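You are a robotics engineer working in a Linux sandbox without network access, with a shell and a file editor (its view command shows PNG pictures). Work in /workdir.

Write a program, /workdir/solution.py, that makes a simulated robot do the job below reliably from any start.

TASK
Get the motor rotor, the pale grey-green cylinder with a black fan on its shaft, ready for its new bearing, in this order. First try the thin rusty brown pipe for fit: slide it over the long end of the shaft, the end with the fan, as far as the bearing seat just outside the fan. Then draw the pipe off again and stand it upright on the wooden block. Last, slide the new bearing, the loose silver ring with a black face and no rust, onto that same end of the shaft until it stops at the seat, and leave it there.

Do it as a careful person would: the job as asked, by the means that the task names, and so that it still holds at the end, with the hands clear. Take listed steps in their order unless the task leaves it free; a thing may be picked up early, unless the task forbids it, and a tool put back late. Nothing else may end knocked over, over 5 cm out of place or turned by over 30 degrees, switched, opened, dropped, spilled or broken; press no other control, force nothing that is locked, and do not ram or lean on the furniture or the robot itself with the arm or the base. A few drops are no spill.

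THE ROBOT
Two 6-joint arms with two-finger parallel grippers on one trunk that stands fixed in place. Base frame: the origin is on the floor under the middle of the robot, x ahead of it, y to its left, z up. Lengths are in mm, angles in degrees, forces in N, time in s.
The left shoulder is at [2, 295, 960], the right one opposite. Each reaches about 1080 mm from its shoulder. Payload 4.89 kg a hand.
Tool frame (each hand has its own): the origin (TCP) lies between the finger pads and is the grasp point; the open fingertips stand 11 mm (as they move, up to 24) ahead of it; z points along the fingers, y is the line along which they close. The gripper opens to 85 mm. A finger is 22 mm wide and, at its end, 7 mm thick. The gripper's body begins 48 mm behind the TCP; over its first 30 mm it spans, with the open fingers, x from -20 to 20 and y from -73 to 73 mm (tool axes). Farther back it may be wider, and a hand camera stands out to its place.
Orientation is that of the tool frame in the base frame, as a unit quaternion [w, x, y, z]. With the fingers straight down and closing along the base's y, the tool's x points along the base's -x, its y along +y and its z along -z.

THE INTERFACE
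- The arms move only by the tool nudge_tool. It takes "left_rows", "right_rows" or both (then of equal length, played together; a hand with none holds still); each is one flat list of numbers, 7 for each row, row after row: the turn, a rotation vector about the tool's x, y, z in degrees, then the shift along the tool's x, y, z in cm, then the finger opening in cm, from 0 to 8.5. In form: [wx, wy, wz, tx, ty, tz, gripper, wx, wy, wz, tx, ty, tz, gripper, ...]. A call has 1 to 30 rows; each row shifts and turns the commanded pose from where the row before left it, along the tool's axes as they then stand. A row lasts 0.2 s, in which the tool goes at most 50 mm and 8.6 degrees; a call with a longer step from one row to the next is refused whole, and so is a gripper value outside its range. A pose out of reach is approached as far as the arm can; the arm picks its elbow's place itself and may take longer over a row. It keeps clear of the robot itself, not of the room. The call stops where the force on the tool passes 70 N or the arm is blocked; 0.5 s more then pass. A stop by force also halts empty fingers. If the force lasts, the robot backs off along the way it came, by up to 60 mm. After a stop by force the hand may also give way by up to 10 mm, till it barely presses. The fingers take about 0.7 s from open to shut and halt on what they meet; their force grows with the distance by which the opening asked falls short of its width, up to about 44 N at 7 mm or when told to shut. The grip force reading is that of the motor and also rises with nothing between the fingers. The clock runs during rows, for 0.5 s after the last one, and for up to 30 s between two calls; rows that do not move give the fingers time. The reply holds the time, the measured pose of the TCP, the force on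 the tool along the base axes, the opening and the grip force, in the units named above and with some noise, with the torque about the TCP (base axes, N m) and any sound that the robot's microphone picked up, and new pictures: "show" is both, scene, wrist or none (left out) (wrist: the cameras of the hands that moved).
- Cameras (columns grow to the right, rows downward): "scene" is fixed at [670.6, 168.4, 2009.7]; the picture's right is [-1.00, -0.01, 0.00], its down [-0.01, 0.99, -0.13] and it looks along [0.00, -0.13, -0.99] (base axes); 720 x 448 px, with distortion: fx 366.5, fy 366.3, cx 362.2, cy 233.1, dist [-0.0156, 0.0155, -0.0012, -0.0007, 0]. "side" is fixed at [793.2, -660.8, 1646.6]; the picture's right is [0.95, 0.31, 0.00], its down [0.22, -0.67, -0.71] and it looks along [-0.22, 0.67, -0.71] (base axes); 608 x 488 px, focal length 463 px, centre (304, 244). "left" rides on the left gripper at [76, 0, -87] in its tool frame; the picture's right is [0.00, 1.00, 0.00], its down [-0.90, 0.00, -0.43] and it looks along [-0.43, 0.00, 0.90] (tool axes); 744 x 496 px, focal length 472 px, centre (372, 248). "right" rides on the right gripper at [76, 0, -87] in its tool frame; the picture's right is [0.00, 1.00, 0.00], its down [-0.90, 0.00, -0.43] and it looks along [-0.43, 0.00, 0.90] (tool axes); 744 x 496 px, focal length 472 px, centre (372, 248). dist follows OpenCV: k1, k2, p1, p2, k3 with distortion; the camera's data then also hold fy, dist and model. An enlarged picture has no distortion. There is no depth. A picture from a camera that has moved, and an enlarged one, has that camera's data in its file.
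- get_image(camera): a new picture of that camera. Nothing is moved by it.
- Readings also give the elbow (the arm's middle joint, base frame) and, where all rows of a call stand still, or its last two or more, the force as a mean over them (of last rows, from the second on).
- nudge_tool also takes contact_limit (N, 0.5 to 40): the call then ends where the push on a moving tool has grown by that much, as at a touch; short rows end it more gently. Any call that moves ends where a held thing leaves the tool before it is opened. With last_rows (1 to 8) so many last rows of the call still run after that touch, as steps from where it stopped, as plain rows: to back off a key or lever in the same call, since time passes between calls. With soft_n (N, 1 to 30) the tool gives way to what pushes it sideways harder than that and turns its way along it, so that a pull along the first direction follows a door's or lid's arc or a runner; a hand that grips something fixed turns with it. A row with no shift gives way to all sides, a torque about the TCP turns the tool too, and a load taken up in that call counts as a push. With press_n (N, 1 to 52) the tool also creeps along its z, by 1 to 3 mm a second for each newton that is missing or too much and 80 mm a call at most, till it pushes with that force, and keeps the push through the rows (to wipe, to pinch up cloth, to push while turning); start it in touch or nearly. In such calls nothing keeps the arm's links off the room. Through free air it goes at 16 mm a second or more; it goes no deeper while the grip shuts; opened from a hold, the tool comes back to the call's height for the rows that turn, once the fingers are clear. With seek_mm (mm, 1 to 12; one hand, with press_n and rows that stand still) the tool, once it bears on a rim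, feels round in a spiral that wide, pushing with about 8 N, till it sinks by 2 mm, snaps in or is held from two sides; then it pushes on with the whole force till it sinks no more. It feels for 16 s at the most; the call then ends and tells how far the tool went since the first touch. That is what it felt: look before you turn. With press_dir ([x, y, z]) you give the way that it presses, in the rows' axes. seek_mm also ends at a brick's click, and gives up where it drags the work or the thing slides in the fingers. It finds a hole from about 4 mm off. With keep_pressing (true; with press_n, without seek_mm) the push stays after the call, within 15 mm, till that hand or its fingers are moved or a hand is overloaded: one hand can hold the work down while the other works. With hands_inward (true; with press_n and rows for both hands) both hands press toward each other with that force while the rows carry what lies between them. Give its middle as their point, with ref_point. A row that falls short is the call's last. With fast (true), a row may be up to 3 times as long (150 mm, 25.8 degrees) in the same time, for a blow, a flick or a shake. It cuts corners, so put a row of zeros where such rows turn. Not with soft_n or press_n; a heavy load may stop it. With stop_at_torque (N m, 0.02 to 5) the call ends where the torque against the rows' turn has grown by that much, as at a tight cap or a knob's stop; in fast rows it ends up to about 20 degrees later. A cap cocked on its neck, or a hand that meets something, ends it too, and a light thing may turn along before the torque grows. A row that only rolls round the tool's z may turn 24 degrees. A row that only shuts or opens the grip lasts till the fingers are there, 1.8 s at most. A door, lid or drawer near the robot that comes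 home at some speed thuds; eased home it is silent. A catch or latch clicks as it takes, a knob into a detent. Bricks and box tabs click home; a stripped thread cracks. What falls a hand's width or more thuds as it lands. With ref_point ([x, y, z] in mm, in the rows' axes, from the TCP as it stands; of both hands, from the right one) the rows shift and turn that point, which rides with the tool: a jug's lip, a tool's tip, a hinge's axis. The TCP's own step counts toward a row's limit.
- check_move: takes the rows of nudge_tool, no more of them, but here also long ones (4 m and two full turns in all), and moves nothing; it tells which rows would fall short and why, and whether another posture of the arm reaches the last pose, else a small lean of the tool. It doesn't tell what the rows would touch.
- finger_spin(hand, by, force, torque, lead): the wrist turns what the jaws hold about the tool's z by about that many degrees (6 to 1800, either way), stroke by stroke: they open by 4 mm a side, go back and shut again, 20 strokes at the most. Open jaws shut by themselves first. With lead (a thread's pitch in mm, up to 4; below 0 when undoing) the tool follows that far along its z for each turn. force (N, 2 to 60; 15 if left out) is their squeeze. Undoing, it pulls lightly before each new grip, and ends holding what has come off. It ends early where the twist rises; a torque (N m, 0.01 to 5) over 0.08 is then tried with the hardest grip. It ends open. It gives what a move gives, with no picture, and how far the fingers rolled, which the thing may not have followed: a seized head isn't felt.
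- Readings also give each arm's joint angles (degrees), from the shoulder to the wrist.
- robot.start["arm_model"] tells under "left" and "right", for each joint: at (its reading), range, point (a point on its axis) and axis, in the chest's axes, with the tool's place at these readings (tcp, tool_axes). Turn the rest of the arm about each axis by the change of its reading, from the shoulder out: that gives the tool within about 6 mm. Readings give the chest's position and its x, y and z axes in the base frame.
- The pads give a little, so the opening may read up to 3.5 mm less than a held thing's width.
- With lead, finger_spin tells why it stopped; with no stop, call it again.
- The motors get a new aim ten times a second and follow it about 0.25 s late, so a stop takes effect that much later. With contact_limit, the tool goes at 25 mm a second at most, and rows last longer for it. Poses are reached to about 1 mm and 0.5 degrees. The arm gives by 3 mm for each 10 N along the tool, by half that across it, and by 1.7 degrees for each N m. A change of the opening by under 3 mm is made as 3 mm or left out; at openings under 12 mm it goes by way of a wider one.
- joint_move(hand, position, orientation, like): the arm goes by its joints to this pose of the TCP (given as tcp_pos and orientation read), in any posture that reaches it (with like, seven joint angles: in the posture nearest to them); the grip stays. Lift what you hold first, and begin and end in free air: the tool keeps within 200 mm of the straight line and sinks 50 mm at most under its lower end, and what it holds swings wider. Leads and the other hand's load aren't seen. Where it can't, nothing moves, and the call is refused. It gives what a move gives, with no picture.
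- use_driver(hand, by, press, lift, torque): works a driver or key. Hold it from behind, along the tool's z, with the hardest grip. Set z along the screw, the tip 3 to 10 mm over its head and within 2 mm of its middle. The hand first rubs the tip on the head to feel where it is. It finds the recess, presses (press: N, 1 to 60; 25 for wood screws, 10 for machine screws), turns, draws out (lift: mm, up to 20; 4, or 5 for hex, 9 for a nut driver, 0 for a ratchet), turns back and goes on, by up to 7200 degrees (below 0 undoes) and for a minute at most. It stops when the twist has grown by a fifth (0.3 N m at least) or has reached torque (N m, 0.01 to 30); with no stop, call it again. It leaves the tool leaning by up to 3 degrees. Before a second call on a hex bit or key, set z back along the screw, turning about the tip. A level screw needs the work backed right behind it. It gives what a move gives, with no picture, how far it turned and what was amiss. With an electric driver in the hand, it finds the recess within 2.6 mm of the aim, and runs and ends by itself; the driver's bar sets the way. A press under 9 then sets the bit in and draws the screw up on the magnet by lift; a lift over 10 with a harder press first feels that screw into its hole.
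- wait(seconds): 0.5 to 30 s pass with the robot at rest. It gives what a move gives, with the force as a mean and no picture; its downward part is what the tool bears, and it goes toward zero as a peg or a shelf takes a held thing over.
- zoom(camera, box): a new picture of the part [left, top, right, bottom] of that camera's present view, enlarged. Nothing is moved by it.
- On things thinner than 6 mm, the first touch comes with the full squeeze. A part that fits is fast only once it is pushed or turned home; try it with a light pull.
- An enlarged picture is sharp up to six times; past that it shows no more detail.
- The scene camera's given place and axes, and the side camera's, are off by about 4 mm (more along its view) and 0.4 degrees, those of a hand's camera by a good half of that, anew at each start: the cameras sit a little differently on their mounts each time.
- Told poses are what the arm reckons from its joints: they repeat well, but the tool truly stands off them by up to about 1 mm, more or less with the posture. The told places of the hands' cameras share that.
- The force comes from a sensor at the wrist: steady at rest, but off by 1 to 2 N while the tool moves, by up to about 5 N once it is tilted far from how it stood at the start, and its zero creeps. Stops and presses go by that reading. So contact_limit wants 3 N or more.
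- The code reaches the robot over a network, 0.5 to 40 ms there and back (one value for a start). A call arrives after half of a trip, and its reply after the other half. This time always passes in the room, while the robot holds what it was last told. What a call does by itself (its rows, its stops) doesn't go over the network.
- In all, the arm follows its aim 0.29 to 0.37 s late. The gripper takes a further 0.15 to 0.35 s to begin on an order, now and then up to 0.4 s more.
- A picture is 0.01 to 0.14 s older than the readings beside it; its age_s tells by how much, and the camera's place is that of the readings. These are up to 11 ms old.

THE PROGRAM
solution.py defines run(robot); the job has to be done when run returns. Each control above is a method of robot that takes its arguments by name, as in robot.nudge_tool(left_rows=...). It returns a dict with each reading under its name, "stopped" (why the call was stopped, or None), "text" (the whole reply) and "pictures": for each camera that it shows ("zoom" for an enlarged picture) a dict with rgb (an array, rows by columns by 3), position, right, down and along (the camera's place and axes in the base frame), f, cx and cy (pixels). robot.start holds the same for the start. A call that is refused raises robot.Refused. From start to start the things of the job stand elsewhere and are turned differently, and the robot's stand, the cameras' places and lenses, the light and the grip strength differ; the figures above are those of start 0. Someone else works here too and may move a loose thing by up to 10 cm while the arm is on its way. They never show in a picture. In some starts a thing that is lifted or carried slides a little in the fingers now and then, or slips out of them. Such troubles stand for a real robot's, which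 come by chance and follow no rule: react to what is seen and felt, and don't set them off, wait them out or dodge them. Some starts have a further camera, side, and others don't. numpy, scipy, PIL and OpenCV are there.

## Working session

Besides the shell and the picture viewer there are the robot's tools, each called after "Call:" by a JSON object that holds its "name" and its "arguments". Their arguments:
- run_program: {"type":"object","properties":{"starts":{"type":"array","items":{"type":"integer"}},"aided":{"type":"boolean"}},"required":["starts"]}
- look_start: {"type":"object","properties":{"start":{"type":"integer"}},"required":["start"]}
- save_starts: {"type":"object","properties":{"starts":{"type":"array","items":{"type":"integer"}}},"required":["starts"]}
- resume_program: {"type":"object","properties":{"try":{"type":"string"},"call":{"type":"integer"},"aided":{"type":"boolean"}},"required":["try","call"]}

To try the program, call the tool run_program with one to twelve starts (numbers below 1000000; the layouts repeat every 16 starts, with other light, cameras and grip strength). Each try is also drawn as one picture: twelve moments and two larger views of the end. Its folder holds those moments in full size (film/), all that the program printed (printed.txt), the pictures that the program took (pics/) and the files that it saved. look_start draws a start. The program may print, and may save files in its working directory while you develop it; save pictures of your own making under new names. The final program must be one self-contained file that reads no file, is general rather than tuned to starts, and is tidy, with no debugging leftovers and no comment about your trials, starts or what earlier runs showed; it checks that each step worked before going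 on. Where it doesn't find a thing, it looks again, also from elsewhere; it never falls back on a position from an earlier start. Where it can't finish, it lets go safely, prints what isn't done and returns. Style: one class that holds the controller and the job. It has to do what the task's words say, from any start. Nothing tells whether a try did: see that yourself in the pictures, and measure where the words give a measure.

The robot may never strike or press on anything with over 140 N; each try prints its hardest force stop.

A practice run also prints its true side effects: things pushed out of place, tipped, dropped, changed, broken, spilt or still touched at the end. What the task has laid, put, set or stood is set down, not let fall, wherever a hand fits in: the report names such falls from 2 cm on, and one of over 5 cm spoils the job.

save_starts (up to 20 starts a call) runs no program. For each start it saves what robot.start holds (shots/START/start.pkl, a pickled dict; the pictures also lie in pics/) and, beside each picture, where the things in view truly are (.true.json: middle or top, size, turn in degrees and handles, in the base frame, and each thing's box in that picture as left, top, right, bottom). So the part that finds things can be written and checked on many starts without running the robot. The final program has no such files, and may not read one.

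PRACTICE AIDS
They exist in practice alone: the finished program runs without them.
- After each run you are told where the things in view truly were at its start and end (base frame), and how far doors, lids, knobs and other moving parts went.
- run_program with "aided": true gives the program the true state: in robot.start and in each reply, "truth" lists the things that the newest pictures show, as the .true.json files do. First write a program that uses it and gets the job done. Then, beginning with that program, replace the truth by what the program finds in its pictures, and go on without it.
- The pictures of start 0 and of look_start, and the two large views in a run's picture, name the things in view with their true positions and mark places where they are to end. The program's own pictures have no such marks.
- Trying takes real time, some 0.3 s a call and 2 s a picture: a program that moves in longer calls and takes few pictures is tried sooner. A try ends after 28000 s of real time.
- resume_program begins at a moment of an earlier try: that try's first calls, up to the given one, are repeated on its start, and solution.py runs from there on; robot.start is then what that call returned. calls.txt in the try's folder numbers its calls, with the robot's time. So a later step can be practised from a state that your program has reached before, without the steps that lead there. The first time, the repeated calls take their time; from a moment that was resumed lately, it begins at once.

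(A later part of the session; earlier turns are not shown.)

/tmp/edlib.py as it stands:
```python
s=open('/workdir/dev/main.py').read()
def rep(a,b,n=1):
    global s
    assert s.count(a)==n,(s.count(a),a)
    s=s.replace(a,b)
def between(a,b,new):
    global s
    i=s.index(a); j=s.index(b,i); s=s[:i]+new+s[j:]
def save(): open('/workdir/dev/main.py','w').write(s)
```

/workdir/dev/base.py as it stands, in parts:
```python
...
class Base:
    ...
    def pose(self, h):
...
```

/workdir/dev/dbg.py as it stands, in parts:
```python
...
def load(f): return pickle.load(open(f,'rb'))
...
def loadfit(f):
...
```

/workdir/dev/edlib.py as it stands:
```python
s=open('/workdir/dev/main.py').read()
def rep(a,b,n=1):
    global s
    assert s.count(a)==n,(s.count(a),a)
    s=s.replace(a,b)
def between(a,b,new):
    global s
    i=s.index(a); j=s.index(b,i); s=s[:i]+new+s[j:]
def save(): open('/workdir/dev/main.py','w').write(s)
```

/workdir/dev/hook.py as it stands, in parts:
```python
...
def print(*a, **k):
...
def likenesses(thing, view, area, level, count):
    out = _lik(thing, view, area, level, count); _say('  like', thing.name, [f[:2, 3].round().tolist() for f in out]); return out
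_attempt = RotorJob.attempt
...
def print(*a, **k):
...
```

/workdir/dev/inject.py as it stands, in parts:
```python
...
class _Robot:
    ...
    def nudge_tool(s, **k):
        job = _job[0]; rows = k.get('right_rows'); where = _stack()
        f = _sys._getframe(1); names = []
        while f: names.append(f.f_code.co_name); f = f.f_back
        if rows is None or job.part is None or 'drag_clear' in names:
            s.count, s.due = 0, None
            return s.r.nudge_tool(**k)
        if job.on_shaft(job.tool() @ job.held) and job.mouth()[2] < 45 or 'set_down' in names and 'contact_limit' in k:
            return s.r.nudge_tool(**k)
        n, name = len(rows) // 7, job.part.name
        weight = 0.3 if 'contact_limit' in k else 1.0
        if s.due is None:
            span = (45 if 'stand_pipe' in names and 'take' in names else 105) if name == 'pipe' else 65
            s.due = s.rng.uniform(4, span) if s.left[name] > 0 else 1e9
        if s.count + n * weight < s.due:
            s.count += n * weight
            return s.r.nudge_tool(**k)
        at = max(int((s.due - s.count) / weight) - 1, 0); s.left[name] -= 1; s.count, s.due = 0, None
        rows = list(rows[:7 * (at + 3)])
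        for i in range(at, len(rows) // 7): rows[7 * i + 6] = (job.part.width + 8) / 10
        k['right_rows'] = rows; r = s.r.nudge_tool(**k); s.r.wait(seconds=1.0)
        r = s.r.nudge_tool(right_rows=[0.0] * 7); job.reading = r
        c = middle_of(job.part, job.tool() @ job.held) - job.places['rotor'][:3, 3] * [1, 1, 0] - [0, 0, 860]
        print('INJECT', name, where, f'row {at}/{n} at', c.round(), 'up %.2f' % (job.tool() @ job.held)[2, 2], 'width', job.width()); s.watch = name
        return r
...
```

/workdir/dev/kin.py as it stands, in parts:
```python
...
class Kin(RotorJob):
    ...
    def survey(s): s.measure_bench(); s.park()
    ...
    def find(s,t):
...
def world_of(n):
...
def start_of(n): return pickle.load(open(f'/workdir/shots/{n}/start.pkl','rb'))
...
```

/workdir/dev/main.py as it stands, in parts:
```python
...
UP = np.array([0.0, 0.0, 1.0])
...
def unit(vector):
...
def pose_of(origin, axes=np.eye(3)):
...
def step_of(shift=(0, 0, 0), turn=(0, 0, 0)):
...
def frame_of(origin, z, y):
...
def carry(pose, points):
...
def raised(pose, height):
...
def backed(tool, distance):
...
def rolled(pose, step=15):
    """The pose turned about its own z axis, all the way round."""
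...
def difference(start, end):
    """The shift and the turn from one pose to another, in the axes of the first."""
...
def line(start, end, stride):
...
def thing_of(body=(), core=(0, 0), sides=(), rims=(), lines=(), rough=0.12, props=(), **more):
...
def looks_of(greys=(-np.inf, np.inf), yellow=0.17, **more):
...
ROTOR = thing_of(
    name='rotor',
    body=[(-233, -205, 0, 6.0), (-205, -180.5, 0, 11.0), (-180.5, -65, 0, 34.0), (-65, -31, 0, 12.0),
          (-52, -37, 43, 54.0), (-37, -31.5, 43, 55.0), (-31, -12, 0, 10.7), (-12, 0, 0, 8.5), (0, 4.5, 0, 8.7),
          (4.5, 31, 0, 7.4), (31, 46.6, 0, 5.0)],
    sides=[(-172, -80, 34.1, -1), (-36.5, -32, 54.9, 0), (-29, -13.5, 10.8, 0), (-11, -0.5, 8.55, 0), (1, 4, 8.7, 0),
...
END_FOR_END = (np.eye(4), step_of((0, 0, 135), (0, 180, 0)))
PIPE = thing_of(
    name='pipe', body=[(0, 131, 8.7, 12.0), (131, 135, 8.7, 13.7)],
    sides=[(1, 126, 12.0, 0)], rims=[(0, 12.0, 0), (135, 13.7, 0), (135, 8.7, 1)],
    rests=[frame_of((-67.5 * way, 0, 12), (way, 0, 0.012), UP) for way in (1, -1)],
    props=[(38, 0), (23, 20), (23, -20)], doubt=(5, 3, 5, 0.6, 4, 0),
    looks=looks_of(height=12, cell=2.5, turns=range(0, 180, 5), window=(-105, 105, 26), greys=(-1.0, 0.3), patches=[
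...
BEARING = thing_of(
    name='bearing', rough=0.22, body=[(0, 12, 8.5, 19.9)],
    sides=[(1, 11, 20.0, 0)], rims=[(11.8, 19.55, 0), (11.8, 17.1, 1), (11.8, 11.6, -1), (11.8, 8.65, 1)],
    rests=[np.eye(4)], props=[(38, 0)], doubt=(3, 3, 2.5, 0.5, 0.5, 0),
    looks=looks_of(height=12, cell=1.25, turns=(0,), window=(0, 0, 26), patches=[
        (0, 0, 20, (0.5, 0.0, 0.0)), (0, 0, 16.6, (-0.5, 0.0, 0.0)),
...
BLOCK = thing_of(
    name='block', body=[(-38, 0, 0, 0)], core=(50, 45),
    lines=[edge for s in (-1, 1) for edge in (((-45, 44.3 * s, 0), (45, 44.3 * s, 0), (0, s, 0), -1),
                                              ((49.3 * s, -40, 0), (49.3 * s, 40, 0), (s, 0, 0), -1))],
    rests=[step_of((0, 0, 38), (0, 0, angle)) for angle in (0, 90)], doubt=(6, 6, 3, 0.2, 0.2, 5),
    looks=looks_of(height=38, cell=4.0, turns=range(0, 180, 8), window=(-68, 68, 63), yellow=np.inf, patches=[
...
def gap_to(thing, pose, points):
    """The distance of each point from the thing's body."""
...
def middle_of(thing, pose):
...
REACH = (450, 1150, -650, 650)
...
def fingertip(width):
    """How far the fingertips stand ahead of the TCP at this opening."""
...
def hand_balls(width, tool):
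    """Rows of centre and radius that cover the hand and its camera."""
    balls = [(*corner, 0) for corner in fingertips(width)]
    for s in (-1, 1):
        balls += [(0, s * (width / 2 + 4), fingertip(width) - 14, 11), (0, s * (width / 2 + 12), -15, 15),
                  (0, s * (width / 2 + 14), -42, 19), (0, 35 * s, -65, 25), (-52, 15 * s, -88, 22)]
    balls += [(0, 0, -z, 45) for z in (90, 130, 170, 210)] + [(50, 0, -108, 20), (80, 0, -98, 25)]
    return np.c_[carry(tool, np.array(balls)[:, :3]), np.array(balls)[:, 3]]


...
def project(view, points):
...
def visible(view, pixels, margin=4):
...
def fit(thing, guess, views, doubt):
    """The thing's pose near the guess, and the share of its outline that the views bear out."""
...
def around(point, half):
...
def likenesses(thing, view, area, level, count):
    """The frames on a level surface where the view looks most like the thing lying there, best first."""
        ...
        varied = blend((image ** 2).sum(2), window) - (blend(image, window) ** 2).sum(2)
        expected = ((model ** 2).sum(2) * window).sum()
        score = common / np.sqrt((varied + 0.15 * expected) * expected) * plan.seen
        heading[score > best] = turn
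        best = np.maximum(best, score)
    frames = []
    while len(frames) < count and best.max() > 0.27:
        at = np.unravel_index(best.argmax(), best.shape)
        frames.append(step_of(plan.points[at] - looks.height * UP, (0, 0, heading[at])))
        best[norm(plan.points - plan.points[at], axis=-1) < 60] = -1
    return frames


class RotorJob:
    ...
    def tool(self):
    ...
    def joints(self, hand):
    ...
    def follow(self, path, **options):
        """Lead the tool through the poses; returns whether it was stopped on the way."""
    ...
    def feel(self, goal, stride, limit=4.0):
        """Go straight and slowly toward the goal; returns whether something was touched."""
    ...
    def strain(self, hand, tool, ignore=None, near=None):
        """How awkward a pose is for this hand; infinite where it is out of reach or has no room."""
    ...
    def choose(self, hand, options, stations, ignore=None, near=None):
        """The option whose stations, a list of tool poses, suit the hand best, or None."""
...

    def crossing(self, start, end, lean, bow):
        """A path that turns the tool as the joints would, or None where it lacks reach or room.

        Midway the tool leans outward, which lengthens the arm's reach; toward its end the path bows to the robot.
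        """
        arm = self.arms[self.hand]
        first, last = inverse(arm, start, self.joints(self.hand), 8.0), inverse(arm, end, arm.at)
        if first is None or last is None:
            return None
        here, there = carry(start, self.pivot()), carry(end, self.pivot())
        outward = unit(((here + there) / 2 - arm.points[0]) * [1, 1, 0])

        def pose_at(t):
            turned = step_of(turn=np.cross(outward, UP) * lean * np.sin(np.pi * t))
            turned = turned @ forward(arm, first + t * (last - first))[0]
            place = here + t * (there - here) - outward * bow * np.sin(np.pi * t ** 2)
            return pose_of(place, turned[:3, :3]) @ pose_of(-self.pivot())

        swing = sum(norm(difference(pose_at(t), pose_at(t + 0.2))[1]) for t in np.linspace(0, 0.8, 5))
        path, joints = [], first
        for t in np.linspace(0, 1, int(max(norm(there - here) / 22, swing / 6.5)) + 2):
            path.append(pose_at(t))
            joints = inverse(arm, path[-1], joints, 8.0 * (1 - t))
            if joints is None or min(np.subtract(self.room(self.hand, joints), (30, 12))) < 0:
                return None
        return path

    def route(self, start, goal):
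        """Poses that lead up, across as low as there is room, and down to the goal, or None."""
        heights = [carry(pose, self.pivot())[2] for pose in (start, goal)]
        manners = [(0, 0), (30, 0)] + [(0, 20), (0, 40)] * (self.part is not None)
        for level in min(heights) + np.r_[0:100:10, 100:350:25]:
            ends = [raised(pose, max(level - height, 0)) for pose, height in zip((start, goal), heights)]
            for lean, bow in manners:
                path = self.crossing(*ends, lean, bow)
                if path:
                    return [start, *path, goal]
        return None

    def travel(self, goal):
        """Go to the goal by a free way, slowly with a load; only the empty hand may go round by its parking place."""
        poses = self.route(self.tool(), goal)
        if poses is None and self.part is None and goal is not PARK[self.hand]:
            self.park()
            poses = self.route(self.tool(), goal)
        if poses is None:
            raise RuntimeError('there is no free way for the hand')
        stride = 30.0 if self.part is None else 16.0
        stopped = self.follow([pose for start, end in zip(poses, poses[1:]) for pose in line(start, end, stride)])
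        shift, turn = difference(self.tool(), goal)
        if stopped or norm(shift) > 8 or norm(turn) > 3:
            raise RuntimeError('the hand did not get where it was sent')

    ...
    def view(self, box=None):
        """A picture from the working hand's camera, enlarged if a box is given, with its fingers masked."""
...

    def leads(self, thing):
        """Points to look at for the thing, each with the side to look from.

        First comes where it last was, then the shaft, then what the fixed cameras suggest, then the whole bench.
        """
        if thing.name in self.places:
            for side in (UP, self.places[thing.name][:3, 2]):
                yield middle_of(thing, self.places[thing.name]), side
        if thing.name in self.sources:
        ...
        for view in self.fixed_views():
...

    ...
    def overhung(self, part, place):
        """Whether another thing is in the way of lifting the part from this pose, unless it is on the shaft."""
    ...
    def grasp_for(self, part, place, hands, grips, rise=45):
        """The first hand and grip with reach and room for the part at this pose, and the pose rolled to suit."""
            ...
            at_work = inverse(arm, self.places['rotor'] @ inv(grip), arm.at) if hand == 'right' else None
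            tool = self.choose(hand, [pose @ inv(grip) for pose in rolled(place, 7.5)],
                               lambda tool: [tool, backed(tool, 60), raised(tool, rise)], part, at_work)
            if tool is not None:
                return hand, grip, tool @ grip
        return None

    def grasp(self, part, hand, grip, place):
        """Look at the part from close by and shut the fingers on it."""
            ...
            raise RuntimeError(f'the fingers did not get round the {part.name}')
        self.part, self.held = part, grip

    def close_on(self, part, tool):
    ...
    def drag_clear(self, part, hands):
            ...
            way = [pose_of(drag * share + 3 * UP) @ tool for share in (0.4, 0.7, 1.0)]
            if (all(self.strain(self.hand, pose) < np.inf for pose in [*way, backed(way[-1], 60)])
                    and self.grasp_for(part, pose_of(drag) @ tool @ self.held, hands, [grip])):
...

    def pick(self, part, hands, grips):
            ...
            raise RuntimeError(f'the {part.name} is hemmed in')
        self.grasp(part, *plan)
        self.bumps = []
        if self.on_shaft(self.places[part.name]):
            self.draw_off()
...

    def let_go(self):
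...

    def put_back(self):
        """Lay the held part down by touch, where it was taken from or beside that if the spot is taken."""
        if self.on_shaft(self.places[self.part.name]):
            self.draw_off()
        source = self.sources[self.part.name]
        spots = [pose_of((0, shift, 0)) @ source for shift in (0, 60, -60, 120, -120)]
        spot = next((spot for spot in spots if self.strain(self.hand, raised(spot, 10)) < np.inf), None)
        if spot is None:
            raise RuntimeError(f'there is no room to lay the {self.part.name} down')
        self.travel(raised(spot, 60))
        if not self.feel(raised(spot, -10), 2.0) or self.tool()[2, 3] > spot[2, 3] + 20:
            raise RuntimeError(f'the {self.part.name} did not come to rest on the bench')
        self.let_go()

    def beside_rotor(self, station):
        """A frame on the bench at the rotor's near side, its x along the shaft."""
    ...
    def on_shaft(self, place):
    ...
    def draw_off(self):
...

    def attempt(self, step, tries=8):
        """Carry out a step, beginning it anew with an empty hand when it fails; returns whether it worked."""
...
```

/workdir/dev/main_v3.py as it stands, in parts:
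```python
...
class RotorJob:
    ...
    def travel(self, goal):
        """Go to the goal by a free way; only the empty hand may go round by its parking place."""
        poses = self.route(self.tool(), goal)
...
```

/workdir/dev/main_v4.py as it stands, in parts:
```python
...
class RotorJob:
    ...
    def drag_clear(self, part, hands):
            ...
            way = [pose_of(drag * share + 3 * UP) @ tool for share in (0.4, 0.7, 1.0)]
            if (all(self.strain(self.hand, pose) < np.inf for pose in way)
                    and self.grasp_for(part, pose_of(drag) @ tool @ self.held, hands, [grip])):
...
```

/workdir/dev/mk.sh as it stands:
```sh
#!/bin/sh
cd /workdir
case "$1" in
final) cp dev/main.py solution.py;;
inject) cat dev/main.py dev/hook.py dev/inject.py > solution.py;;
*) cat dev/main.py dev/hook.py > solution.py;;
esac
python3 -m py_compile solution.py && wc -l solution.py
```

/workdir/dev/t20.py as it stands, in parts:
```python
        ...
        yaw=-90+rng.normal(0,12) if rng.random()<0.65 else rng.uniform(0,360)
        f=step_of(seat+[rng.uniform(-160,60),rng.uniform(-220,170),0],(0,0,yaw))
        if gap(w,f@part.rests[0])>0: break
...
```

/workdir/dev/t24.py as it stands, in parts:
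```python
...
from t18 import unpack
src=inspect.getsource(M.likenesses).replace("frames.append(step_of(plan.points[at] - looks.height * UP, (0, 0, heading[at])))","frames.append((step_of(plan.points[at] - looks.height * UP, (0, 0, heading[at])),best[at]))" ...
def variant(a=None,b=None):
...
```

```bash
cd /workdir/dev; export OMP_NUM_THREADS=1; cat > t30.py <<'EOF'
from kin import *
from dbg import load
for f,p in (('018_start1/fit142',(684.8,-142.0,896.8)),('018_start1/fit226',(705.5,-171.4,901.1)),('017_start5/fit255',(839.1,-135.6,903.5)),('018_start1/fit261',(706.1,-191.6,887.4)),('018_start1/fit114',(738.4,-209.3,889.9))):
    d=load(f'../runs/{f}.pkl'); tool=d['pose']@inv([g for g in PIPE.grips+PIPE.pinches if norm(difference(d['tool'],backed(d['pose']@inv(g),60))[0])<15][0]); print(tool[:3,3]); tool[:3,3]=p
    b=hand_balls(38,tool)
    for t in (ROTOR,BLOCK):
        g=gap_to(t,d['places'][t.name],b[:,:3])-b[:,3]; k=np.argsort(g)[:3]
        print(f,t.name,[(round(float(g[i]),1),carry(inv(tool),b[i,:3]).round().tolist()) for i in k], tool[:3,2].round(2), tool[:3,0].round(2))
EOF
python3 t30.py
```

```text
[ 685.45 -140.81  889.56]
018_start1/fit142 rotor [(4.9, [0.0, -33.0, -42.0]), (6.7, [0.0, -31.0, -15.0]), (10.4, [-0.0, -35.0, -65.0])] [ 0.05  0.5  -0.87] [ 0.17 -0.86 -0.48]
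018_start1/fit142 block [(19.9, [80.0, 0.0, -98.0]), (49.3, [50.0, 0.0, -108.0]), (55.4, [-0.0, 0.0, -90.0])] [ 0.05  0.5  -0.87] [ 0.17 -0.86 -0.48]
[ 706.35 -168.23  889.87]
018_start1/fit226 rotor [(1.9, [0.0, -23.0, 9.0]), (8.2, [-11.0, -26.0, 23.0]), (8.6, [0.0, -31.0, -15.0])] [ 0.13  0.49 -0.86] [ 0.04 -0.87 -0.49]
018_start1/fit226 block [(23.5, [80.0, -0.0, -98.0]), (43.5, [0.0, -0.0, -90.0]), (48.7, [0.0, 35.0, -65.0])] [ 0.13  0.49 -0.86] [ 0.04 -0.87 -0.49]
[ 839.15 -135.33  894.25]
017_start5/fit255 rotor [(-0.4, [0.0, -31.0, -15.0]), (8.0, [-11.0, -26.0, 23.0]), (8.5, [0.0, -33.0, -42.0])] [ 0.1   0.2  -0.97] [ 0.15 -0.97 -0.19]
017_start5/fit255 block [(43.8, [0.0, 31.0, -15.0]), (46.5, [0.0, 33.0, -42.0]), (51.9, [0.0, 23.0, 9.0])] [ 0.1   0.2  -0.97] [ 0.15 -0.97 -0.19]
[ 706.52 -167.93  889.17]
018_start1/fit261 rotor [(17.2, [-11.0, -26.0, 23.0]), (19.4, [0.0, -23.0, 9.0]), (26.1, [0.0, -31.0, -15.0])] [ 0.13  0.48 -0.87] [ 0.04 -0.88 -0.48]
018_start1/fit261 block [(10.7, [80.0, 0.0, -98.0]), (24.5, [0.0, 0.0, -90.0]), (26.0, [0.0, 35.0, -65.0])] [ 0.13  0.48 -0.87] [ 0.04 -0.88 -0.48]
[ 735.21 -185.63  889.62]
018_start1/fit114 rotor [(3.6, [0.0, -33.0, -42.0]), (6.4, [0.0, -31.0, -15.0]), (8.8, [-0.0, -35.0, -65.0])] [ 0.17  0.5  -0.85] [ 0.23 -0.86 -0.46]
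018_start1/fit114 block [(6.6, [-0.0, 33.0, -42.0]), (13.0, [-0.0, 35.0, -65.0]), (13.1, [80.0, 0.0, -98.0])] [ 0.17  0.5  -0.85] [ 0.23 -0.86 -0.46]
```

```bash
cd /workdir/dev; export OMP_NUM_THREADS=1; cp main.py main_v5.py; sed -n 66,135p main.py; grep -n "rests\|\.looks\|likenesses" main.py hook.py inject.py kin.py
```

```text
    shift, turn = difference(start, end)
    count = int(max(norm(shift) / stride, norm(turn) / 8.0)) + 1
    return [start @ step_of(shift * k / count, turn * k / count) for k in range(1, count + 1)]


def corners(xs, ys, zs):
    return np.array([[x, y, z] for x in xs for y in ys for z in zs], float)


# The things of the job, each in a frame of its own with z along its axis.
#   body: the tubes it is made of (from z, to z, bore's radius, radius), round a core of this half length and width
#   sides, rims, lines: the edges that show, each with the way the brightness steps outward (0: either)
#   rough: how far its edges may seem off, being bevelled or worn
#   rests: the poses it may lie in, from a frame on the bench whose x runs along the thing
#   props: how far the block may lift and pitch that frame
#   looks: its colours from above, as patches (from x, to x, half width, colour) within a window;
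#          what lies outside its range of greys, or is too yellow for it, counts as mere ground
#   doubt: how far a first guess of its pose may be off, along and about its own axes
#   grips: its poses in the tool frame when held, its y pointing to the hand; the first one is fit for the shaft
#   pinches: further grips, good only for dragging it
#   play: how far it may have slid in the fingers between two looks
#   perch: how high over the shaft's axis it is held so that the camera sees both

def thing_of(body=(), core=(0, 0), sides=(), rims=(), lines=(), rough=0.12, props=(), **more):
    return SimpleNamespace(body=body, core=core, sides=sides, rims=rims, lines=lines, rough=rough, props=props, **more)


def looks_of(greys=(-np.inf, np.inf), yellow=0.17, **more):
    return SimpleNamespace(greys=greys, yellow=yellow, **more)


def grip_of(tilt, station, depth):
    """The fingers are tilted so far from the thing's axis and point at this station of it, so deep ahead."""
    c, s = np.cos(np.radians(tilt)), np.sin(np.radians(tilt))
    return frame_of((0, 0, depth), (s, 0, -c), (-c, 0, -s)) @ pose_of((0, 0, -station))


ROTOR = thing_of(
    name='rotor',
    body=[(-233, -205, 0, 6.0), (-205, -180.5, 0, 11.0), (-180.5, -65, 0, 34.0), (-65, -31, 0, 12.0),
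          (-52, -37, 43, 54.0), (-37, -31.5, 43, 55.0), (-31, -12, 0, 10.7), (-12, 0, 0, 8.5), (0, 4.5, 0, 8.7),
          (4.5, 31, 0, 7.4), (31, 46.6, 0, 5.0)],
    sides=[(-172, -80, 34.1, -1), (-36.5, -32, 54.9, 0), (-29, -13.5, 10.8, 0), (-11, -0.5, 8.55, 0), (1, 4, 8.7, 0),
           (5.5, 29.5, 7.45, 0), (35, 45.5, 5.2, 0)],
    rims=[(-180.5, 33.8, -1), (-69.6, 33.9, 0), (-36.8, 54.9, 0), (-31.2, 54.9, 1), (-12, 8.5, -1), (0.1, 8.6, 0),
          (4.5, 7.55, 0), (46.6, 4.85, 0)],
    rests=[step_of((-100, 0, 0), (0, 0, angle)) @ frame_of((100, 0, 62), (0.9866, 0, 0.1633), UP)
           for angle in range(-12, 13, 6)], doubt=(7, 3, 8, 0.3, 3.5, 0),
    looks=looks_of(height=50, cell=4.0, turns=range(0, 360, 8), window=(-215, 55, 68), patches=[
        (-184, -72, 34, (0.75, -0.05, 0.0)), (-58, -28, 54, (-1.2, 0.0, -0.1)), (-15, 35, 8, (0.3, 0.0, 0.0))]))
END_FOR_END = (np.eye(4), step_of((0, 0, 135), (0, 180, 0)))
PIPE = thing_of(
    name='pipe', body=[(0, 131, 8.7, 12.0), (131, 135, 8.7, 13.7)],
    sides=[(1, 126, 12.0, 0)], rims=[(0, 12.0, 0), (135, 13.7, 0), (135, 8.7, 1)],
    rests=[frame_of((-67.5 * way, 0, 12), (way, 0, 0.012), UP) for way in (1, -1)],
    props=[(38, 0), (23, 20), (23, -20)], doubt=(5, 3, 5, 0.6, 4, 0),
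    looks=looks_of(height=12, cell=2.5, turns=range(0, 180, 5), window=(-105, 105, 26), greys=(-1.0, 0.3), patches=[
        (-105, 105, 12, (0.15, -0.08, -0.05)), (-67.5, 67.5, 12, (-0.3, 0.15, 0.1))]),
    grips=[grip_of(60, 65.7, 19.6) @ end for end in END_FOR_END],
    pinches=[grip_of(75, station, 17.3) @ end for station in (70, 95, 115, 130) for end in END_FOR_END],
    width=24.0, play=(0.5, 2, 2, 2, 0.3, 0), perch=-12.0)
BEARING = thing_of(
    name='bearing', rough=0.22, body=[(0, 12, 8.5, 19.9)],
    sides=[(1, 11, 20.0, 0)], rims=[(11.8, 19.55, 0), (11.8, 17.1, 1), (11.8, 11.6, -1), (11.8, 8.65, 1)],
    rests=[np.eye(4)], props=[(38, 0)], doubt=(3, 3, 2.5, 0.5, 0.5, 0),
    looks=looks_of(height=12, cell=1.25, turns=(0,), window=(0, 0, 26), patches=[
        (0, 0, 20, (0.5, 0.0, 0.0)), (0, 0, 16.6, (-0.5, 0.0, 0.0)),
        (0, 0, 11.6, (0.6, 0.0, 0.0)), (0, 0, 8.5, (-0.4, 0.0, 0.0))]),
    grips=[grip_of(38, 19.3, 9.0)], pinches=[grip_of(tilt, 5, 19.0) for tilt in (15, -15, -35)],
    width=40.0, play=(0.5, 2, 1.5, 0, 0, 0), perch=38.0)
main.py:79:#   rests: the poses it may lie in, from a frame on the bench whose x runs along the thing
main.py:112:    rests=[step_of((-100, 0, 0), (0, 0, angle)) @ frame_of((100, 0, 62), (0.9866, 0, 0.1633), UP)
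main.py:120:    rests=[frame_of((-67.5 * way, 0, 12), (way, 0, 0.012), UP) for way in (1, -1)],
main.py:130:    rests=[np.eye(4)], props=[(38, 0)], doubt=(3, 3, 2.5, 0.5, 0.5, 0),
main.py:140:    rests=[step_of((0, 0, 38), (0, 0, angle)) for angle in (0, 90)], doubt=(6, 6, 3, 0.2, 0.2, 5),
main.py:478:def likenesses(thing, view, area, level, count):
main.py:480:    looks, gain = thing.looks, np.float32([1, 3, 3])
main.py:759:            for frame in likenesses(thing, view, REACH, self.bench, 3):
main.py:760:                yield middle_of(thing, frame @ thing.rests[0]), UP
main.py:784:        for frame in likenesses(thing, view, around(point, 220), self.bench, 2):
main.py:785:            yield from ((frame @ rest, thing.doubt) for rest in thing.rests)
main.py:789:                yield from ((propped @ rest, loose) for rest in thing.rests)
main.py:985:        for place in (spot @ part.rests[0] for spot in spots):
hook.py:41:_lik = likenesses
hook.py:42:def likenesses(thing, view, area, level, count):
```

```bash
cd /workdir/dev; export OMP_NUM_THREADS=1; cat > t31.py <<'EOF'
import sys,re,inspect; sys.path.insert(0,'/workdir/dev')
import main as M
from main import *
from dbg import *
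src=inspect.getsource(M.likenesses).replace("frames.append(step_of(plan.points[at] - looks.height * UP, (0, 0, heading[at])))","frames.append((step_of(plan.points[at] - looks.height * UP, (0, 0, heading[at])),best[at]))")
g=dict(vars(M)); exec(src,g); lik=g['likenesses']
c=np.array([771,-254,880.])
views=[]; last=None
for n in range(132,400):
    f=f'../runs/018_start2/fit{n:03d}.pkl'
    if not os.path.exists(f): break
    d=load(f); p=d['views'][0]['pose']
    if last is not None and np.allclose(p,last): continue
    last=p; v=loadfit(f).views[0]
    if visible(v,project(v,c)[None],30)[0]: views.append((n,v))
def variant(h,win,patches,**k): return SimpleNamespace(**{**vars(BEARING),'looks':looks_of(height=h,cell=2.0,turns=range(0,180,15),window=win,patches=patches,**k),'rests':[frame_of((0,-6*w,20),(0,w,0),UP) for w in (1,-1)],'doubt':(3,2,4,1,10,0)})
V=[variant(30,(-34,34,24),[(-18,18,7,(0.6,0,-0.03))]),variant(28,(-34,34,28),[(-19,19,10,(0.5,0,-0.05))]),variant(33,(-34,34,24),[(-34,34,24,(0,0,0)),(-18,18,6,(0.6,0,-0.05))],greys=(-0.2,9))]
for n,v in views[:12]:
    print(n,'elev %.0f'%np.degrees(np.arcsin(unit(v.pose[:3,3]-c)[2])),end=' ')
    for T in V:
        r=lik(T,v,around(c,220),860,6); k=[i for i,(p,s) in enumerate(r) if norm(p[:2,3]-c[:2])<25]
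        if not k: print('| none',end=' '); continue
        p,s=r[k[0]]; fits=[fit(T,p@rest,[v],T.doubt) for rest in T.rests]; b=max(fits,key=lambda x:x[1])
        print('| #%d %.2f'%(k[0],s),(p[:2,3]-c[:2]).round(),'%.0f'%np.degrees(np.arctan2(p[1,0],p[0,0])),'fit %.2f'%b[1],(middle_of(T,b[0])-c).round(),end=' ')
    print()
EOF
python3 t31.py
```

```text
132 elev 60 | #1 0.48 [-2.  4.] 165 fit 0.73 [-1. -1. -1.] | #1 0.49 [-4.  6.] 120 fit 0.31 [-10.   4.   0.] | #1 0.56 [-2.  2.] 165 fit 0.73 [-1. -1. -1.] 
140 elev 60 | #1 0.46 [-2.  4.] 0 fit 0.76 [-1. -1. -1.] | #2 0.42 [6. 6.] 30 fit 0.33 [ 6.  3. -0.] | #2 0.54 [-2.  2.] 0 fit 0.76 [-1. -1. -1.] 
149 elev 67 | #2 0.46 [-2.  4.] 0 fit 0.75 [-1. -1. -1.] | #3 0.41 [6. 6.] 30 fit 0.29 [ 6.  4. -0.] | #0 0.55 [-2.  2.] 0 fit 0.75 [-1. -1. -1.] 
168 elev 60 | #2 0.41 [8. 4.] 0 fit 0.67 [ 1.  1. -2.] | #2 0.42 [10. 14.] 60 fit 0.25 [15. 18.  1.] | #0 0.53 [4. 2.] 0 fit 0.67 [ 0.  0. -1.] 
169 elev 62 | #3 0.43 [6. 4.] 0 fit 0.73 [-0. -0. -1.] | #3 0.41 [8. 8.] 30 fit 0.24 [11.  2. -1.] | #1 0.54 [4. 2.] 0 fit 0.73 [-0. -0. -1.] 
171 elev 60 | #0 0.43 [ 4. -4.] 165 fit 0.77 [ 0. -0. -1.] | #2 0.38 [  0. -16.] 75 fit 0.22 [ -0. -19.   0.] | #1 0.53 [ 2. -2.] 165 fit 0.77 [ 0. -0. -1.] 
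199 elev 60 | #2 0.44 [2. 4.] 0 fit 0.77 [-1. -1. -1.] | #2 0.43 [6. 6.] 30 fit 0.35 [ 1.  5. -1.] | #2 0.52 [4. 2.] 0 fit 0.77 [-1. -1. -1.] 
208 elev 60 | #1 0.45 [-4.  6.] 165 fit 0.76 [-1. -1. -1.] | #2 0.42 [6. 6.] 30 fit 0.32 [10.  2. -0.] | #2 0.53 [2. 2.] 0 fit 0.76 [-1. -1. -1.] 
216 elev 68 | #2 0.47 [-4.  4.] 165 fit 0.75 [-1. -1. -1.] | #2 0.45 [-6.  8.] 135 fit 0.68 [-0. -0. -1.] | #0 0.55 [-4.  2.] 165 fit 0.75 [-1. -1. -0.] 
227 elev 65 | #0 0.46 [-4. -4.] 0 fit 0.75 [0. 1. 0.] | #1 0.40 [ -2. -16.] 75 fit 0.25 [ -2. -21.   1.] | #1 0.53 [ 4. -2.] 0 fit 0.77 [ 1.  0. -1.] 
237 elev 63 | #0 0.50 [10.  0.] 0 fit 0.45 [ 9. -2.  0.] | #0 0.44 [12.  2.] 0 fit 0.65 [ 2. -0. -2.] | #0 0.55 [6. 0.] 0 fit 0.73 [ 1. -0. -1.] 
239 elev 52 | #3 0.35 [  0. -12.] 120 fit 0.33 [  5. -10.   1.] | #5 0.33 [ -4. -16.] 90 fit 0.18 [-7. -9. -2.] | #1 0.43 [-6.  0.] 90 fit 0.33 [-3. -7.  2.] 
```

```bash
cd /workdir/dev; export OMP_NUM_THREADS=1; python3 - <<'EOF'
from edlib import *
# bearing on edge
rep("""#   pinches: further grips, good only for dragging it
""","""#   pinches: further grips, good only for dragging it
#   twins: its poses that cannot be told apart
""")
rep("""def grip_of(""","""def end_for_end(length):
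    return np.eye(4), step_of((0, 0, length), (0, 180, 0))


def grip_of(""")
rep("END_FOR_END = (np.eye(4), step_of((0, 0, 135), (0, 180, 0)))\n","")
rep("""    grips=[grip_of(60, 65.7, 19.6) @ end for end in END_FOR_END],
    pinches=[grip_of(75, station, 17.3) @ end for station in (70, 95, 115, 130) for end in END_FOR_END],
    width=24.0,""","""    grips=[grip_of(60, 65.7, 19.6) @ end for end in end_for_end(135)],
    pinches=[grip_of(tilt, station, depth) @ end for tilt, depth in ((75, 17.3), (90, 21.5))
             for station in (70, 95, 115, 130) for end in end_for_end(135)],
    twins=[np.eye(4)], width=24.0,""")
rep("""    width=40.0, play=(0.5, 2, 1.5, 0, 0, 0), perch=38.0)
""","""    twins=end_for_end(12), width=40.0, play=(0.5, 2, 1.5, 0, 0, 0), perch=38.0)
BEARING_ON_EDGE = thing_of(
    body=BEARING.body, rests=[frame_of((0, -6 * way, 20), (0, way, 0), UP) for way in (1, -1)],
    doubt=(3, 2, 4, 1, 10, 0),
    looks=looks_of(height=33, cell=2.0, turns=range(0, 180, 15), window=(-34, 34, 24), greys=(-0.2, np.inf), patches=[
        (-18, 18, 6, (0.6, 0.0, -0.05))]))
""")
rep("""    def leads(self, thing):""","""    def guises(self, thing):
        \"\"\"The ways the thing may look: a bearing that has been handled may have landed on its edge.\"\"\"
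        return [thing, BEARING_ON_EDGE] if thing is BEARING and thing.name in self.sources else [thing]

    def leads(self, thing):""")
rep("""            for frame in likenesses(thing, view, REACH, self.bench, 3):
                yield middle_of(thing, frame @ thing.rests[0]), UP
""","""            for guise in self.guises(thing):
                for frame in likenesses(guise, view, REACH, self.bench, 3):
                    yield middle_of(guise, frame @ guise.rests[0]), UP
""")
between("        for frame in likenesses(thing, view, around(point, 220), self.bench, 2):","        if thing.name in self.places:\n            last =",
'''        for guise in self.guises(thing):
            for frame in likenesses(guise, view, around(point, 220), self.bench, 2 + (thing.name in self.sources)):
                yield from ((frame @ rest, guise.doubt) for rest in guise.rests)
                ray = (view.pose - frame)[:3, 3]
                for lift, pitch in guise.props if block is not None and norm((frame - block)[:2, 3]) < 140 else ():
                    propped = pose_of(ray * lift / ray[2]) @ frame @ step_of(turn=(0, pitch, 0))
                    yield from ((propped @ rest, loose) for rest in guise.rests)
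''')
rep("""            tool = self.choose(hand, [pose @ inv(grip) for pose in rolled(place, 7.5)],
                               lambda tool: [tool, backed(tool, 60), raised(tool, rise)], part, at_work)
""","""            tools = [pose @ inv(grip) for twin in part.twins for pose in rolled(place @ twin, 7.5)]
            tool = self.choose(hand, tools, lambda tool: [tool, backed(tool, 60), raised(tool, rise)], part, at_work)
""")
# hand model, bumps
rep("(0, s * (width / 2 + 4), fingertip(width) - 14, 11), (0, s * (width / 2 + 12), -15, 15),\n                  (0, s * (width / 2 + 14), -42, 19),",
    "(0, s * (width / 2 + 4), fingertip(width) - 14, 12.5), (0, s * (width / 2 + 13), -15, 16),\n                  (0, s * (width / 2 + 18), -42, 20),")
rep("""        self.part, self.held = part, grip
""","""        self.part, self.held, self.bumps = part, grip, []
""")
rep("""        self.grasp(part, *plan)
        self.bumps = []
""","""        self.grasp(part, *plan)
""")
# routes
rep("def crossing(self, start, end, lean, bow):","def crossing(self, start, end, lean, bow, swerve):")
rep("""        Midway the tool leans outward, which lengthens the arm's reach; toward its end the path bows to the robot.
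""","""        Midway the tool leans outward, which lengthens the arm's reach; toward its end the path bows to the robot
        and swerves to the side.
""")
rep("place = here + t * (there - here) - outward * bow * np.sin(np.pi * t ** 2)","place = here + t * (there - here) + (np.cross(outward, UP) * swerve - outward * bow) * np.sin(np.pi * t ** 2)")
between("        manners = [(0, 0), (30, 0)]","    def travel(",'''        manners = [(0, 0, 0), (30, 0, 0)]
        if self.part is not None:
            manners += [(0, 20, 0), (0, 40, 0), (0, 0, 40), (0, 0, -40)]
        ways = sorted(product(np.r_[0:100:10, 100:350:25], manners), key=lambda way: way[0] + 2 * abs(way[1][2]))
        for rise, manner in ways:
            ends = [raised(pose, max(min(heights) + rise - height, 0)) for pose, height in zip((start, goal), heights)]
            path = self.crossing(*ends, *manner)
            if path:
                return [start, *path, goal]
        return None

    def stride(self, start, end):
        """A load goes slowly, and slower still in the direction in which it would roll away if it fell."""
        if self.part is None:
            return 30.0
        way = (end - start)[:3, 3]
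        sideways = abs(np.cross((start @ self.held)[:3, 2], UP) @ way) / (norm(way) + 1e-6)
        return 5.0 / max(sideways, 0.3)

''')
rep("""Go to the goal by a free way, slowly with a load; only the empty hand""","""Go to the goal by a free way; only the empty hand""")
rep("""        stride = 30.0 if self.part is None else 16.0
        stopped = self.follow([pose for start, end in zip(poses, poses[1:]) for pose in line(start, end, stride)])
""","""        stopped = self.follow([pose for leg in zip(poses, poses[1:]) for pose in line(*leg, self.stride(*leg))])
""")
between("    def put_back(self):","    def beside_rotor(",'''    def put_back(self):
        """Lay the held part down by touch: where it was taken from, beside that, or else right where it is."""
        if self.on_shaft(self.places[self.part.name]):
            self.draw_off()
        for shift in (0, 60, -60, 120, -120):
            above = pose_of((0, shift, 45)) @ self.sources[self.part.name]
            if self.strain(self.hand, raised(above, -35)) < np.inf and self.route(self.tool(), above):
                self.travel(above)
                break
        if not self.feel(raised(self.tool(), self.bench - self.tool()[2, 3]), 2.0):
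            raise RuntimeError(f'the {self.part.name} did not come to rest')
        self.let_go()

''')
rep("def attempt(self, step, tries=8):","def attempt(self, step, tries=10):")
save()
EOF
sed -i "s/_say('  like', thing.name,/_say('  like', getattr(thing, 'name', 'edge'),/" hook.py
awk 'length>120' main.py; python3 kin.py 0 1 5 9 2>&1 | tail -12; cat t19.py | head -20
```

```text
            place = here + t * (there - here) + (np.cross(outward, UP) * swerve - outward * bow) * np.sin(np.pi * t ** 2)
0 ok t=142 pr n=107 high=43 top=93 from=[696.   1.] | bl n=56 high=0 top=45 from=[799. 443.] | br n=57 high=40 top=110 from=[715. -57.] []
1 ok t=141 pr n=104 high=41 top=93 from=[646.   1.] | bl n=58 high=0 top=45 from=[896. 423.] | br n=55 high=39 top=110 from=[665. -57.] []
5 ok t=138 pr n=87 high=24 top=93 from=[746.  50.] | bl n=52 high=0 top=45 from=[785. 459.] | br n=54 high=33 top=111 from=[765.  -7.] []
9 ok t=139 pr n=106 high=43 top=93 from=[696.   1.] | bl n=42 high=0 top=45 from=[698. 314.] | br n=57 high=40 top=110 from=[715. -57.] []
from kin import *
for n in map(int,sys.argv[1:]):
    job=Kin(start_of(n),world_of(n)); seat=job.world['rotor'][:3,3]*[1,1,0]+[0,0,860]
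    T=RotorJob.travel
    def travel(s,goal):
        k=len(s.carried); T(s,goal)
        if len(s.carried)>k:
            c=s.carried[k:]; print(c[0][0],c[0][1],len(c),' '.join('(%d,%d,%d|%.1f)'%(*(x[2]-seat),x[3]) for x in c[::max(len(c)//9,1)]), 'q',s.joints(s.hand).round())
    Kin.travel=travel
    print(n,play(job,['survey','try_pipe','stand_pipe','fit_bearing']))
```

```bash
cd /workdir/dev; export OMP_NUM_THREADS=1; python3 - <<'EOF'
from edlib import *
rep("""            place = here + t * (there - here) + (np.cross(outward, UP) * swerve - outward * bow) * np.sin(np.pi * t ** 2)
""","""            place = here + t * (there - here) + detour * np.sin(np.pi * t ** 2)
""")
rep("""        outward = unit(((here + there) / 2 - arm.points[0]) * [1, 1, 0])
""","""        outward = unit(((here + there) / 2 - arm.points[0]) * [1, 1, 0])
        detour = swerve * np.cross(outward, UP) - bow * outward
""")
save()
EOF
sed -i 's/rng.uniform(-160,60)/rng.uniform(-160,130)/' t20.py
(timeout 550 python3 t20.py 1 40 p > /tmp/a.txt 2>&1 &) ; timeout 550 python3 t20.py 2 40 p > /tmp/b.txt 2>&1; sleep 5; cat /tmp/a.txt /tmp/b.txt
```

```text
10 [72. 51.] yaw 143 gap 1 [] the pipe is out of reach [] 16s
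12 [148.   9.] yaw 40 gap 50 ['r1@147,9'] there is no free way for the hand [] 3s
9 [ 49. 106.] yaw 3 gap 0 [] the pipe is out of reach [] 15s
15 [ 43. 154.] yaw 3 gap 0 [] the pipe is out of reach [] 15s
14 [51. 92.] yaw 11 gap 0 [] the pipe is out of reach [] 16s
15 [-48. 104.] yaw -5 gap 0 [] the pipe is out of reach [] 12s
13 [186.  80.] yaw -9 gap 115 [] no look at pipe [] 0s
10 [54. 34.] yaw -19 gap 0 [] the pipe is out of reach [] 16s
10 [144.  96.] yaw 8 gap 88 ['r12@143,96', 'r12@143,96', 'r12@143,96'] the pipe is hemmed in [] 60s
1 [-53.  93.] yaw -1 gap 2 [] the pipe is out of reach [] 11s
5 [-47. 133.] yaw -6 gap 1 [] the pipe is out of reach [] 14s
bad 11 of 40
3 [168.  85.] yaw 2 gap 108 ['r12@168,85', 'r0@128,15'] ok ['IK fail travel<carry_level [ 966.5 -176.9  948.9]'] 22s
1 [52. 72.] yaw 1 gap 0 [] the pipe is out of reach [] 14s
8 [-31. -96.] yaw 14 gap 1 ['r8@-30,-95', 'r8@-30,-95', 'r8@-30,-95'] the pipe is hemmed in [] 22s
0 [ 41. 130.] yaw -11 gap 0 [] the pipe is out of reach [] 15s
10 [ -16. -102.] yaw 159 gap 0 ['r10@-15,-101', 'r10@-15,-101', 'r10@-15,-101'] the pipe is hemmed in [] 78s
2 [104.  54.] yaw -92 gap 1 ['r10@104,54', 'r10@104,54', 'r10@104,54'] the pipe is hemmed in [] 16s
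6 [121. 131.] yaw -3 gap 62 ['r0@120,130'] ok ['IK fail travel<carry_level [ 958.4 -112.   980.6]'] 1s
10 [58. 17.] yaw 11 gap 1 ['r4@57,17', 'r4@57,17', 'r4@57,17'] the pipe is hemmed in ['IK fail travel<look_at [ 906.5 -161.2  956.5]'] 8s
14 [ 42. 152.] yaw 1 gap 0 [] the pipe is out of reach [] 14s
2 [-94. -54.] yaw 86 gap 0 [] the pipe is out of reach [] 10s
7 [ 66. 107.] yaw -12 gap 1 [] the pipe is out of reach [] 14s
12 [136.  84.] yaw 32 gap 61 ['r1@135,84', 'r1@114,96'] there is no free way for the hand [] 17s
bad 10 of 40
```

```bash
cd /workdir/dev; export OMP_NUM_THREADS=1; cat > t32.py <<'EOF'
from kin import *
n=8; w=world_of(n); seat=w['rotor'][:3,3]*[1,1,0]+[0,0,860]
w['pipe']=step_of(seat+[-31,-96,0],(0,0,14-90))@PIPE.rests[0]; print(seat)
job=Kin(start_of(n),w); job.survey(); job.find(BLOCK); job.find(ROTOR); job.find(PIPE); part=PIPE; hands=['right','left']
pinch=job.grasp_for(part,job.places['pipe'],hands,part.grips+part.pinches,rise=0); job.grasp(part,*pinch); tool=job.tool(); print(tool[:3,3]-seat,tool[:3,2],job.joints('right'))
for length in (25,50,80):
  for h in rolled(np.eye(4),30):
    drag=length*h[:3,0]; way=[pose_of(drag*share+3*UP)@tool for share in (0.4,0.7,1.0)]
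    s=[job.strain('right',p) for p in [*way,backed(way[-1],60)]]
    if s[0]<np.inf: print(drag,np.array(s),[bool(job.grasp_for(part,pose_of(drag)@tool@job.held,hands,[g])) for g in part.grips],job.overhung(part,pose_of(drag)@tool@job.held))
EOF
python3 t32.py
```

```text
[ 890. -235.  860.]
[ -12.7 -160.3   30.3] [-0.2  0.2 -1. ] [ -10.7   58.8   36.4   82.4   80.1 -114.7]
[25.  0.  0.] [-0.5 -1.2 -1.5  inf] [True, False] False
[21.7 12.5  0. ] [-0.7 -1.3 -1.6  inf] [False, False] False
[12.5 21.7  0. ] [-0.3 -0.9 -1.2  inf] [False, False] False
[ 0. 25.  0.] [ 0.4  0.1  0.  -0. ] [False, False] False
[ 12.5 -21.7   0. ] [0.4 0.2 0.  inf] [False, False] False
[ 21.7 -12.5   0. ] [-0.2 -0.8 -1.1  inf] [False, False] False
[50.  0.  0.] [-1.3  inf  inf  inf] [False, False] True
[43.3 25.   0. ] [-1.5  inf  inf  inf] [False, False] True
[25.  43.3  0. ] [-1.  -0.8  1.7  inf] [False, False] True
[ 0. 50.  0.] [0.1 0.  inf 0.8] [False, False] True
[ 25.  -43.3   0. ] [ 0.2 -0.1 -0.4  inf] [True, False] False
[ 43.3 -25.    0. ] [-0.9  inf  inf  inf] [True, False] False
[69.3 40.   0. ] [-1.6  inf  inf  inf] [False, False] True
[40.  69.3  0. ] [-1.2  inf  inf  inf] [False, False] True
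[ 0. 80.  0.] [ 0. inf inf inf] [False, False] True
[ 40.  -69.3   0. ] [-0.1  inf  inf  inf] [True, False] False
```

```bash
cd /workdir/dev; export OMP_NUM_THREADS=1; python3 - <<'EOF'
from edlib import *
rep("for pose in [*way, backed(way[-1], 60)])","for pose in way)")
save()
t=open('inject.py').read()
t=t.replace("""            span = (45 if 'stand_pipe' in names and 'take' in names else 105) if name == 'pipe' else 65
            s.due = s.rng.uniform(4, span) if s.left[name] > 0 else 1e9""","""            span = ((4, 40) if 'stand_pipe' in names and 'take' in names else (12, 95)) if name == 'pipe' else (18, 42)
            s.due = s.rng.uniform(*span) if s.left[name] > 0 else 1e9""")
open('inject.py','w').write(t)
EOF
python3 t19.py 0 | cut -c1-250; ./mk.sh inject
```

```text
pipe right 40 (-144,185,55|0.0) (-125,147,56|0.0) (-111,107,57|0.0) (-101,66,58|0.1) (-91,24,59|0.1) (-75,-14,60|0.1) (-58,-35,60|0.1) (-40,-49,61|0.1) (-22,-60,61|0.1) (-5,-68,62|0.2) q [ -10.   36.   76.  122.   67. -104.]
pipe right 44 (0,-64,82|0.2) (-5,-66,93|0.1) (-13,-70,93|0.1) (-20,-73,93|0.1) (-27,-77,93|0.1) (-35,-80,93|0.1) (-44,-85,93|0.2) (-59,-92,93|0.4) (-74,-99,93|0.7) (-89,-106,93|0.9) (-104,-113,92|1.0) q [-18.  40.  64.  61.  44.  37.]
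bearing left 50 (-41,628,44|1.0) (-49,575,43|1.0) (-58,523,42|1.0) (-67,471,41|1.0) (-75,419,40|1.0) (-84,367,39|1.0) (-93,315,38|1.0) (-102,263,37|1.0) (-111,211,36|1.0) (-119,159,35|1.0) q [  37.   50.   61.  117.  128. -100.]
bearing right 26 (-124,128,54|1.0) (-119,119,67|1.0) (-109,100,71|1.0) (-100,82,75|1.0) (-94,62,79|1.0) (-88,42,83|1.0) (-84,21,87|1.0) (-78,1,91|1.0) (-69,-17,95|1.0) (-55,-33,99|1.0) (-34,-48,103|1.0) (-11,-58,107|1.0) (9,-65,109|1.0) q [  13.   43
bearing right 17 (9,-65,109|1.0) (9,-65,109|1.0) (9,-65,109|1.0) (9,-65,109|1.0) (9,-65,109|0.9) (9,-65,109|0.9) (9,-65,109|0.8) (9,-65,109|0.8) (9,-65,109|0.7) (9,-65,109|0.7) (9,-65,109|0.6) (9,-65,109|0.5) (9,-65,109|0.4) (9,-65,109|0.3) (9,-65,10
0 ok
1321 solution.py
```

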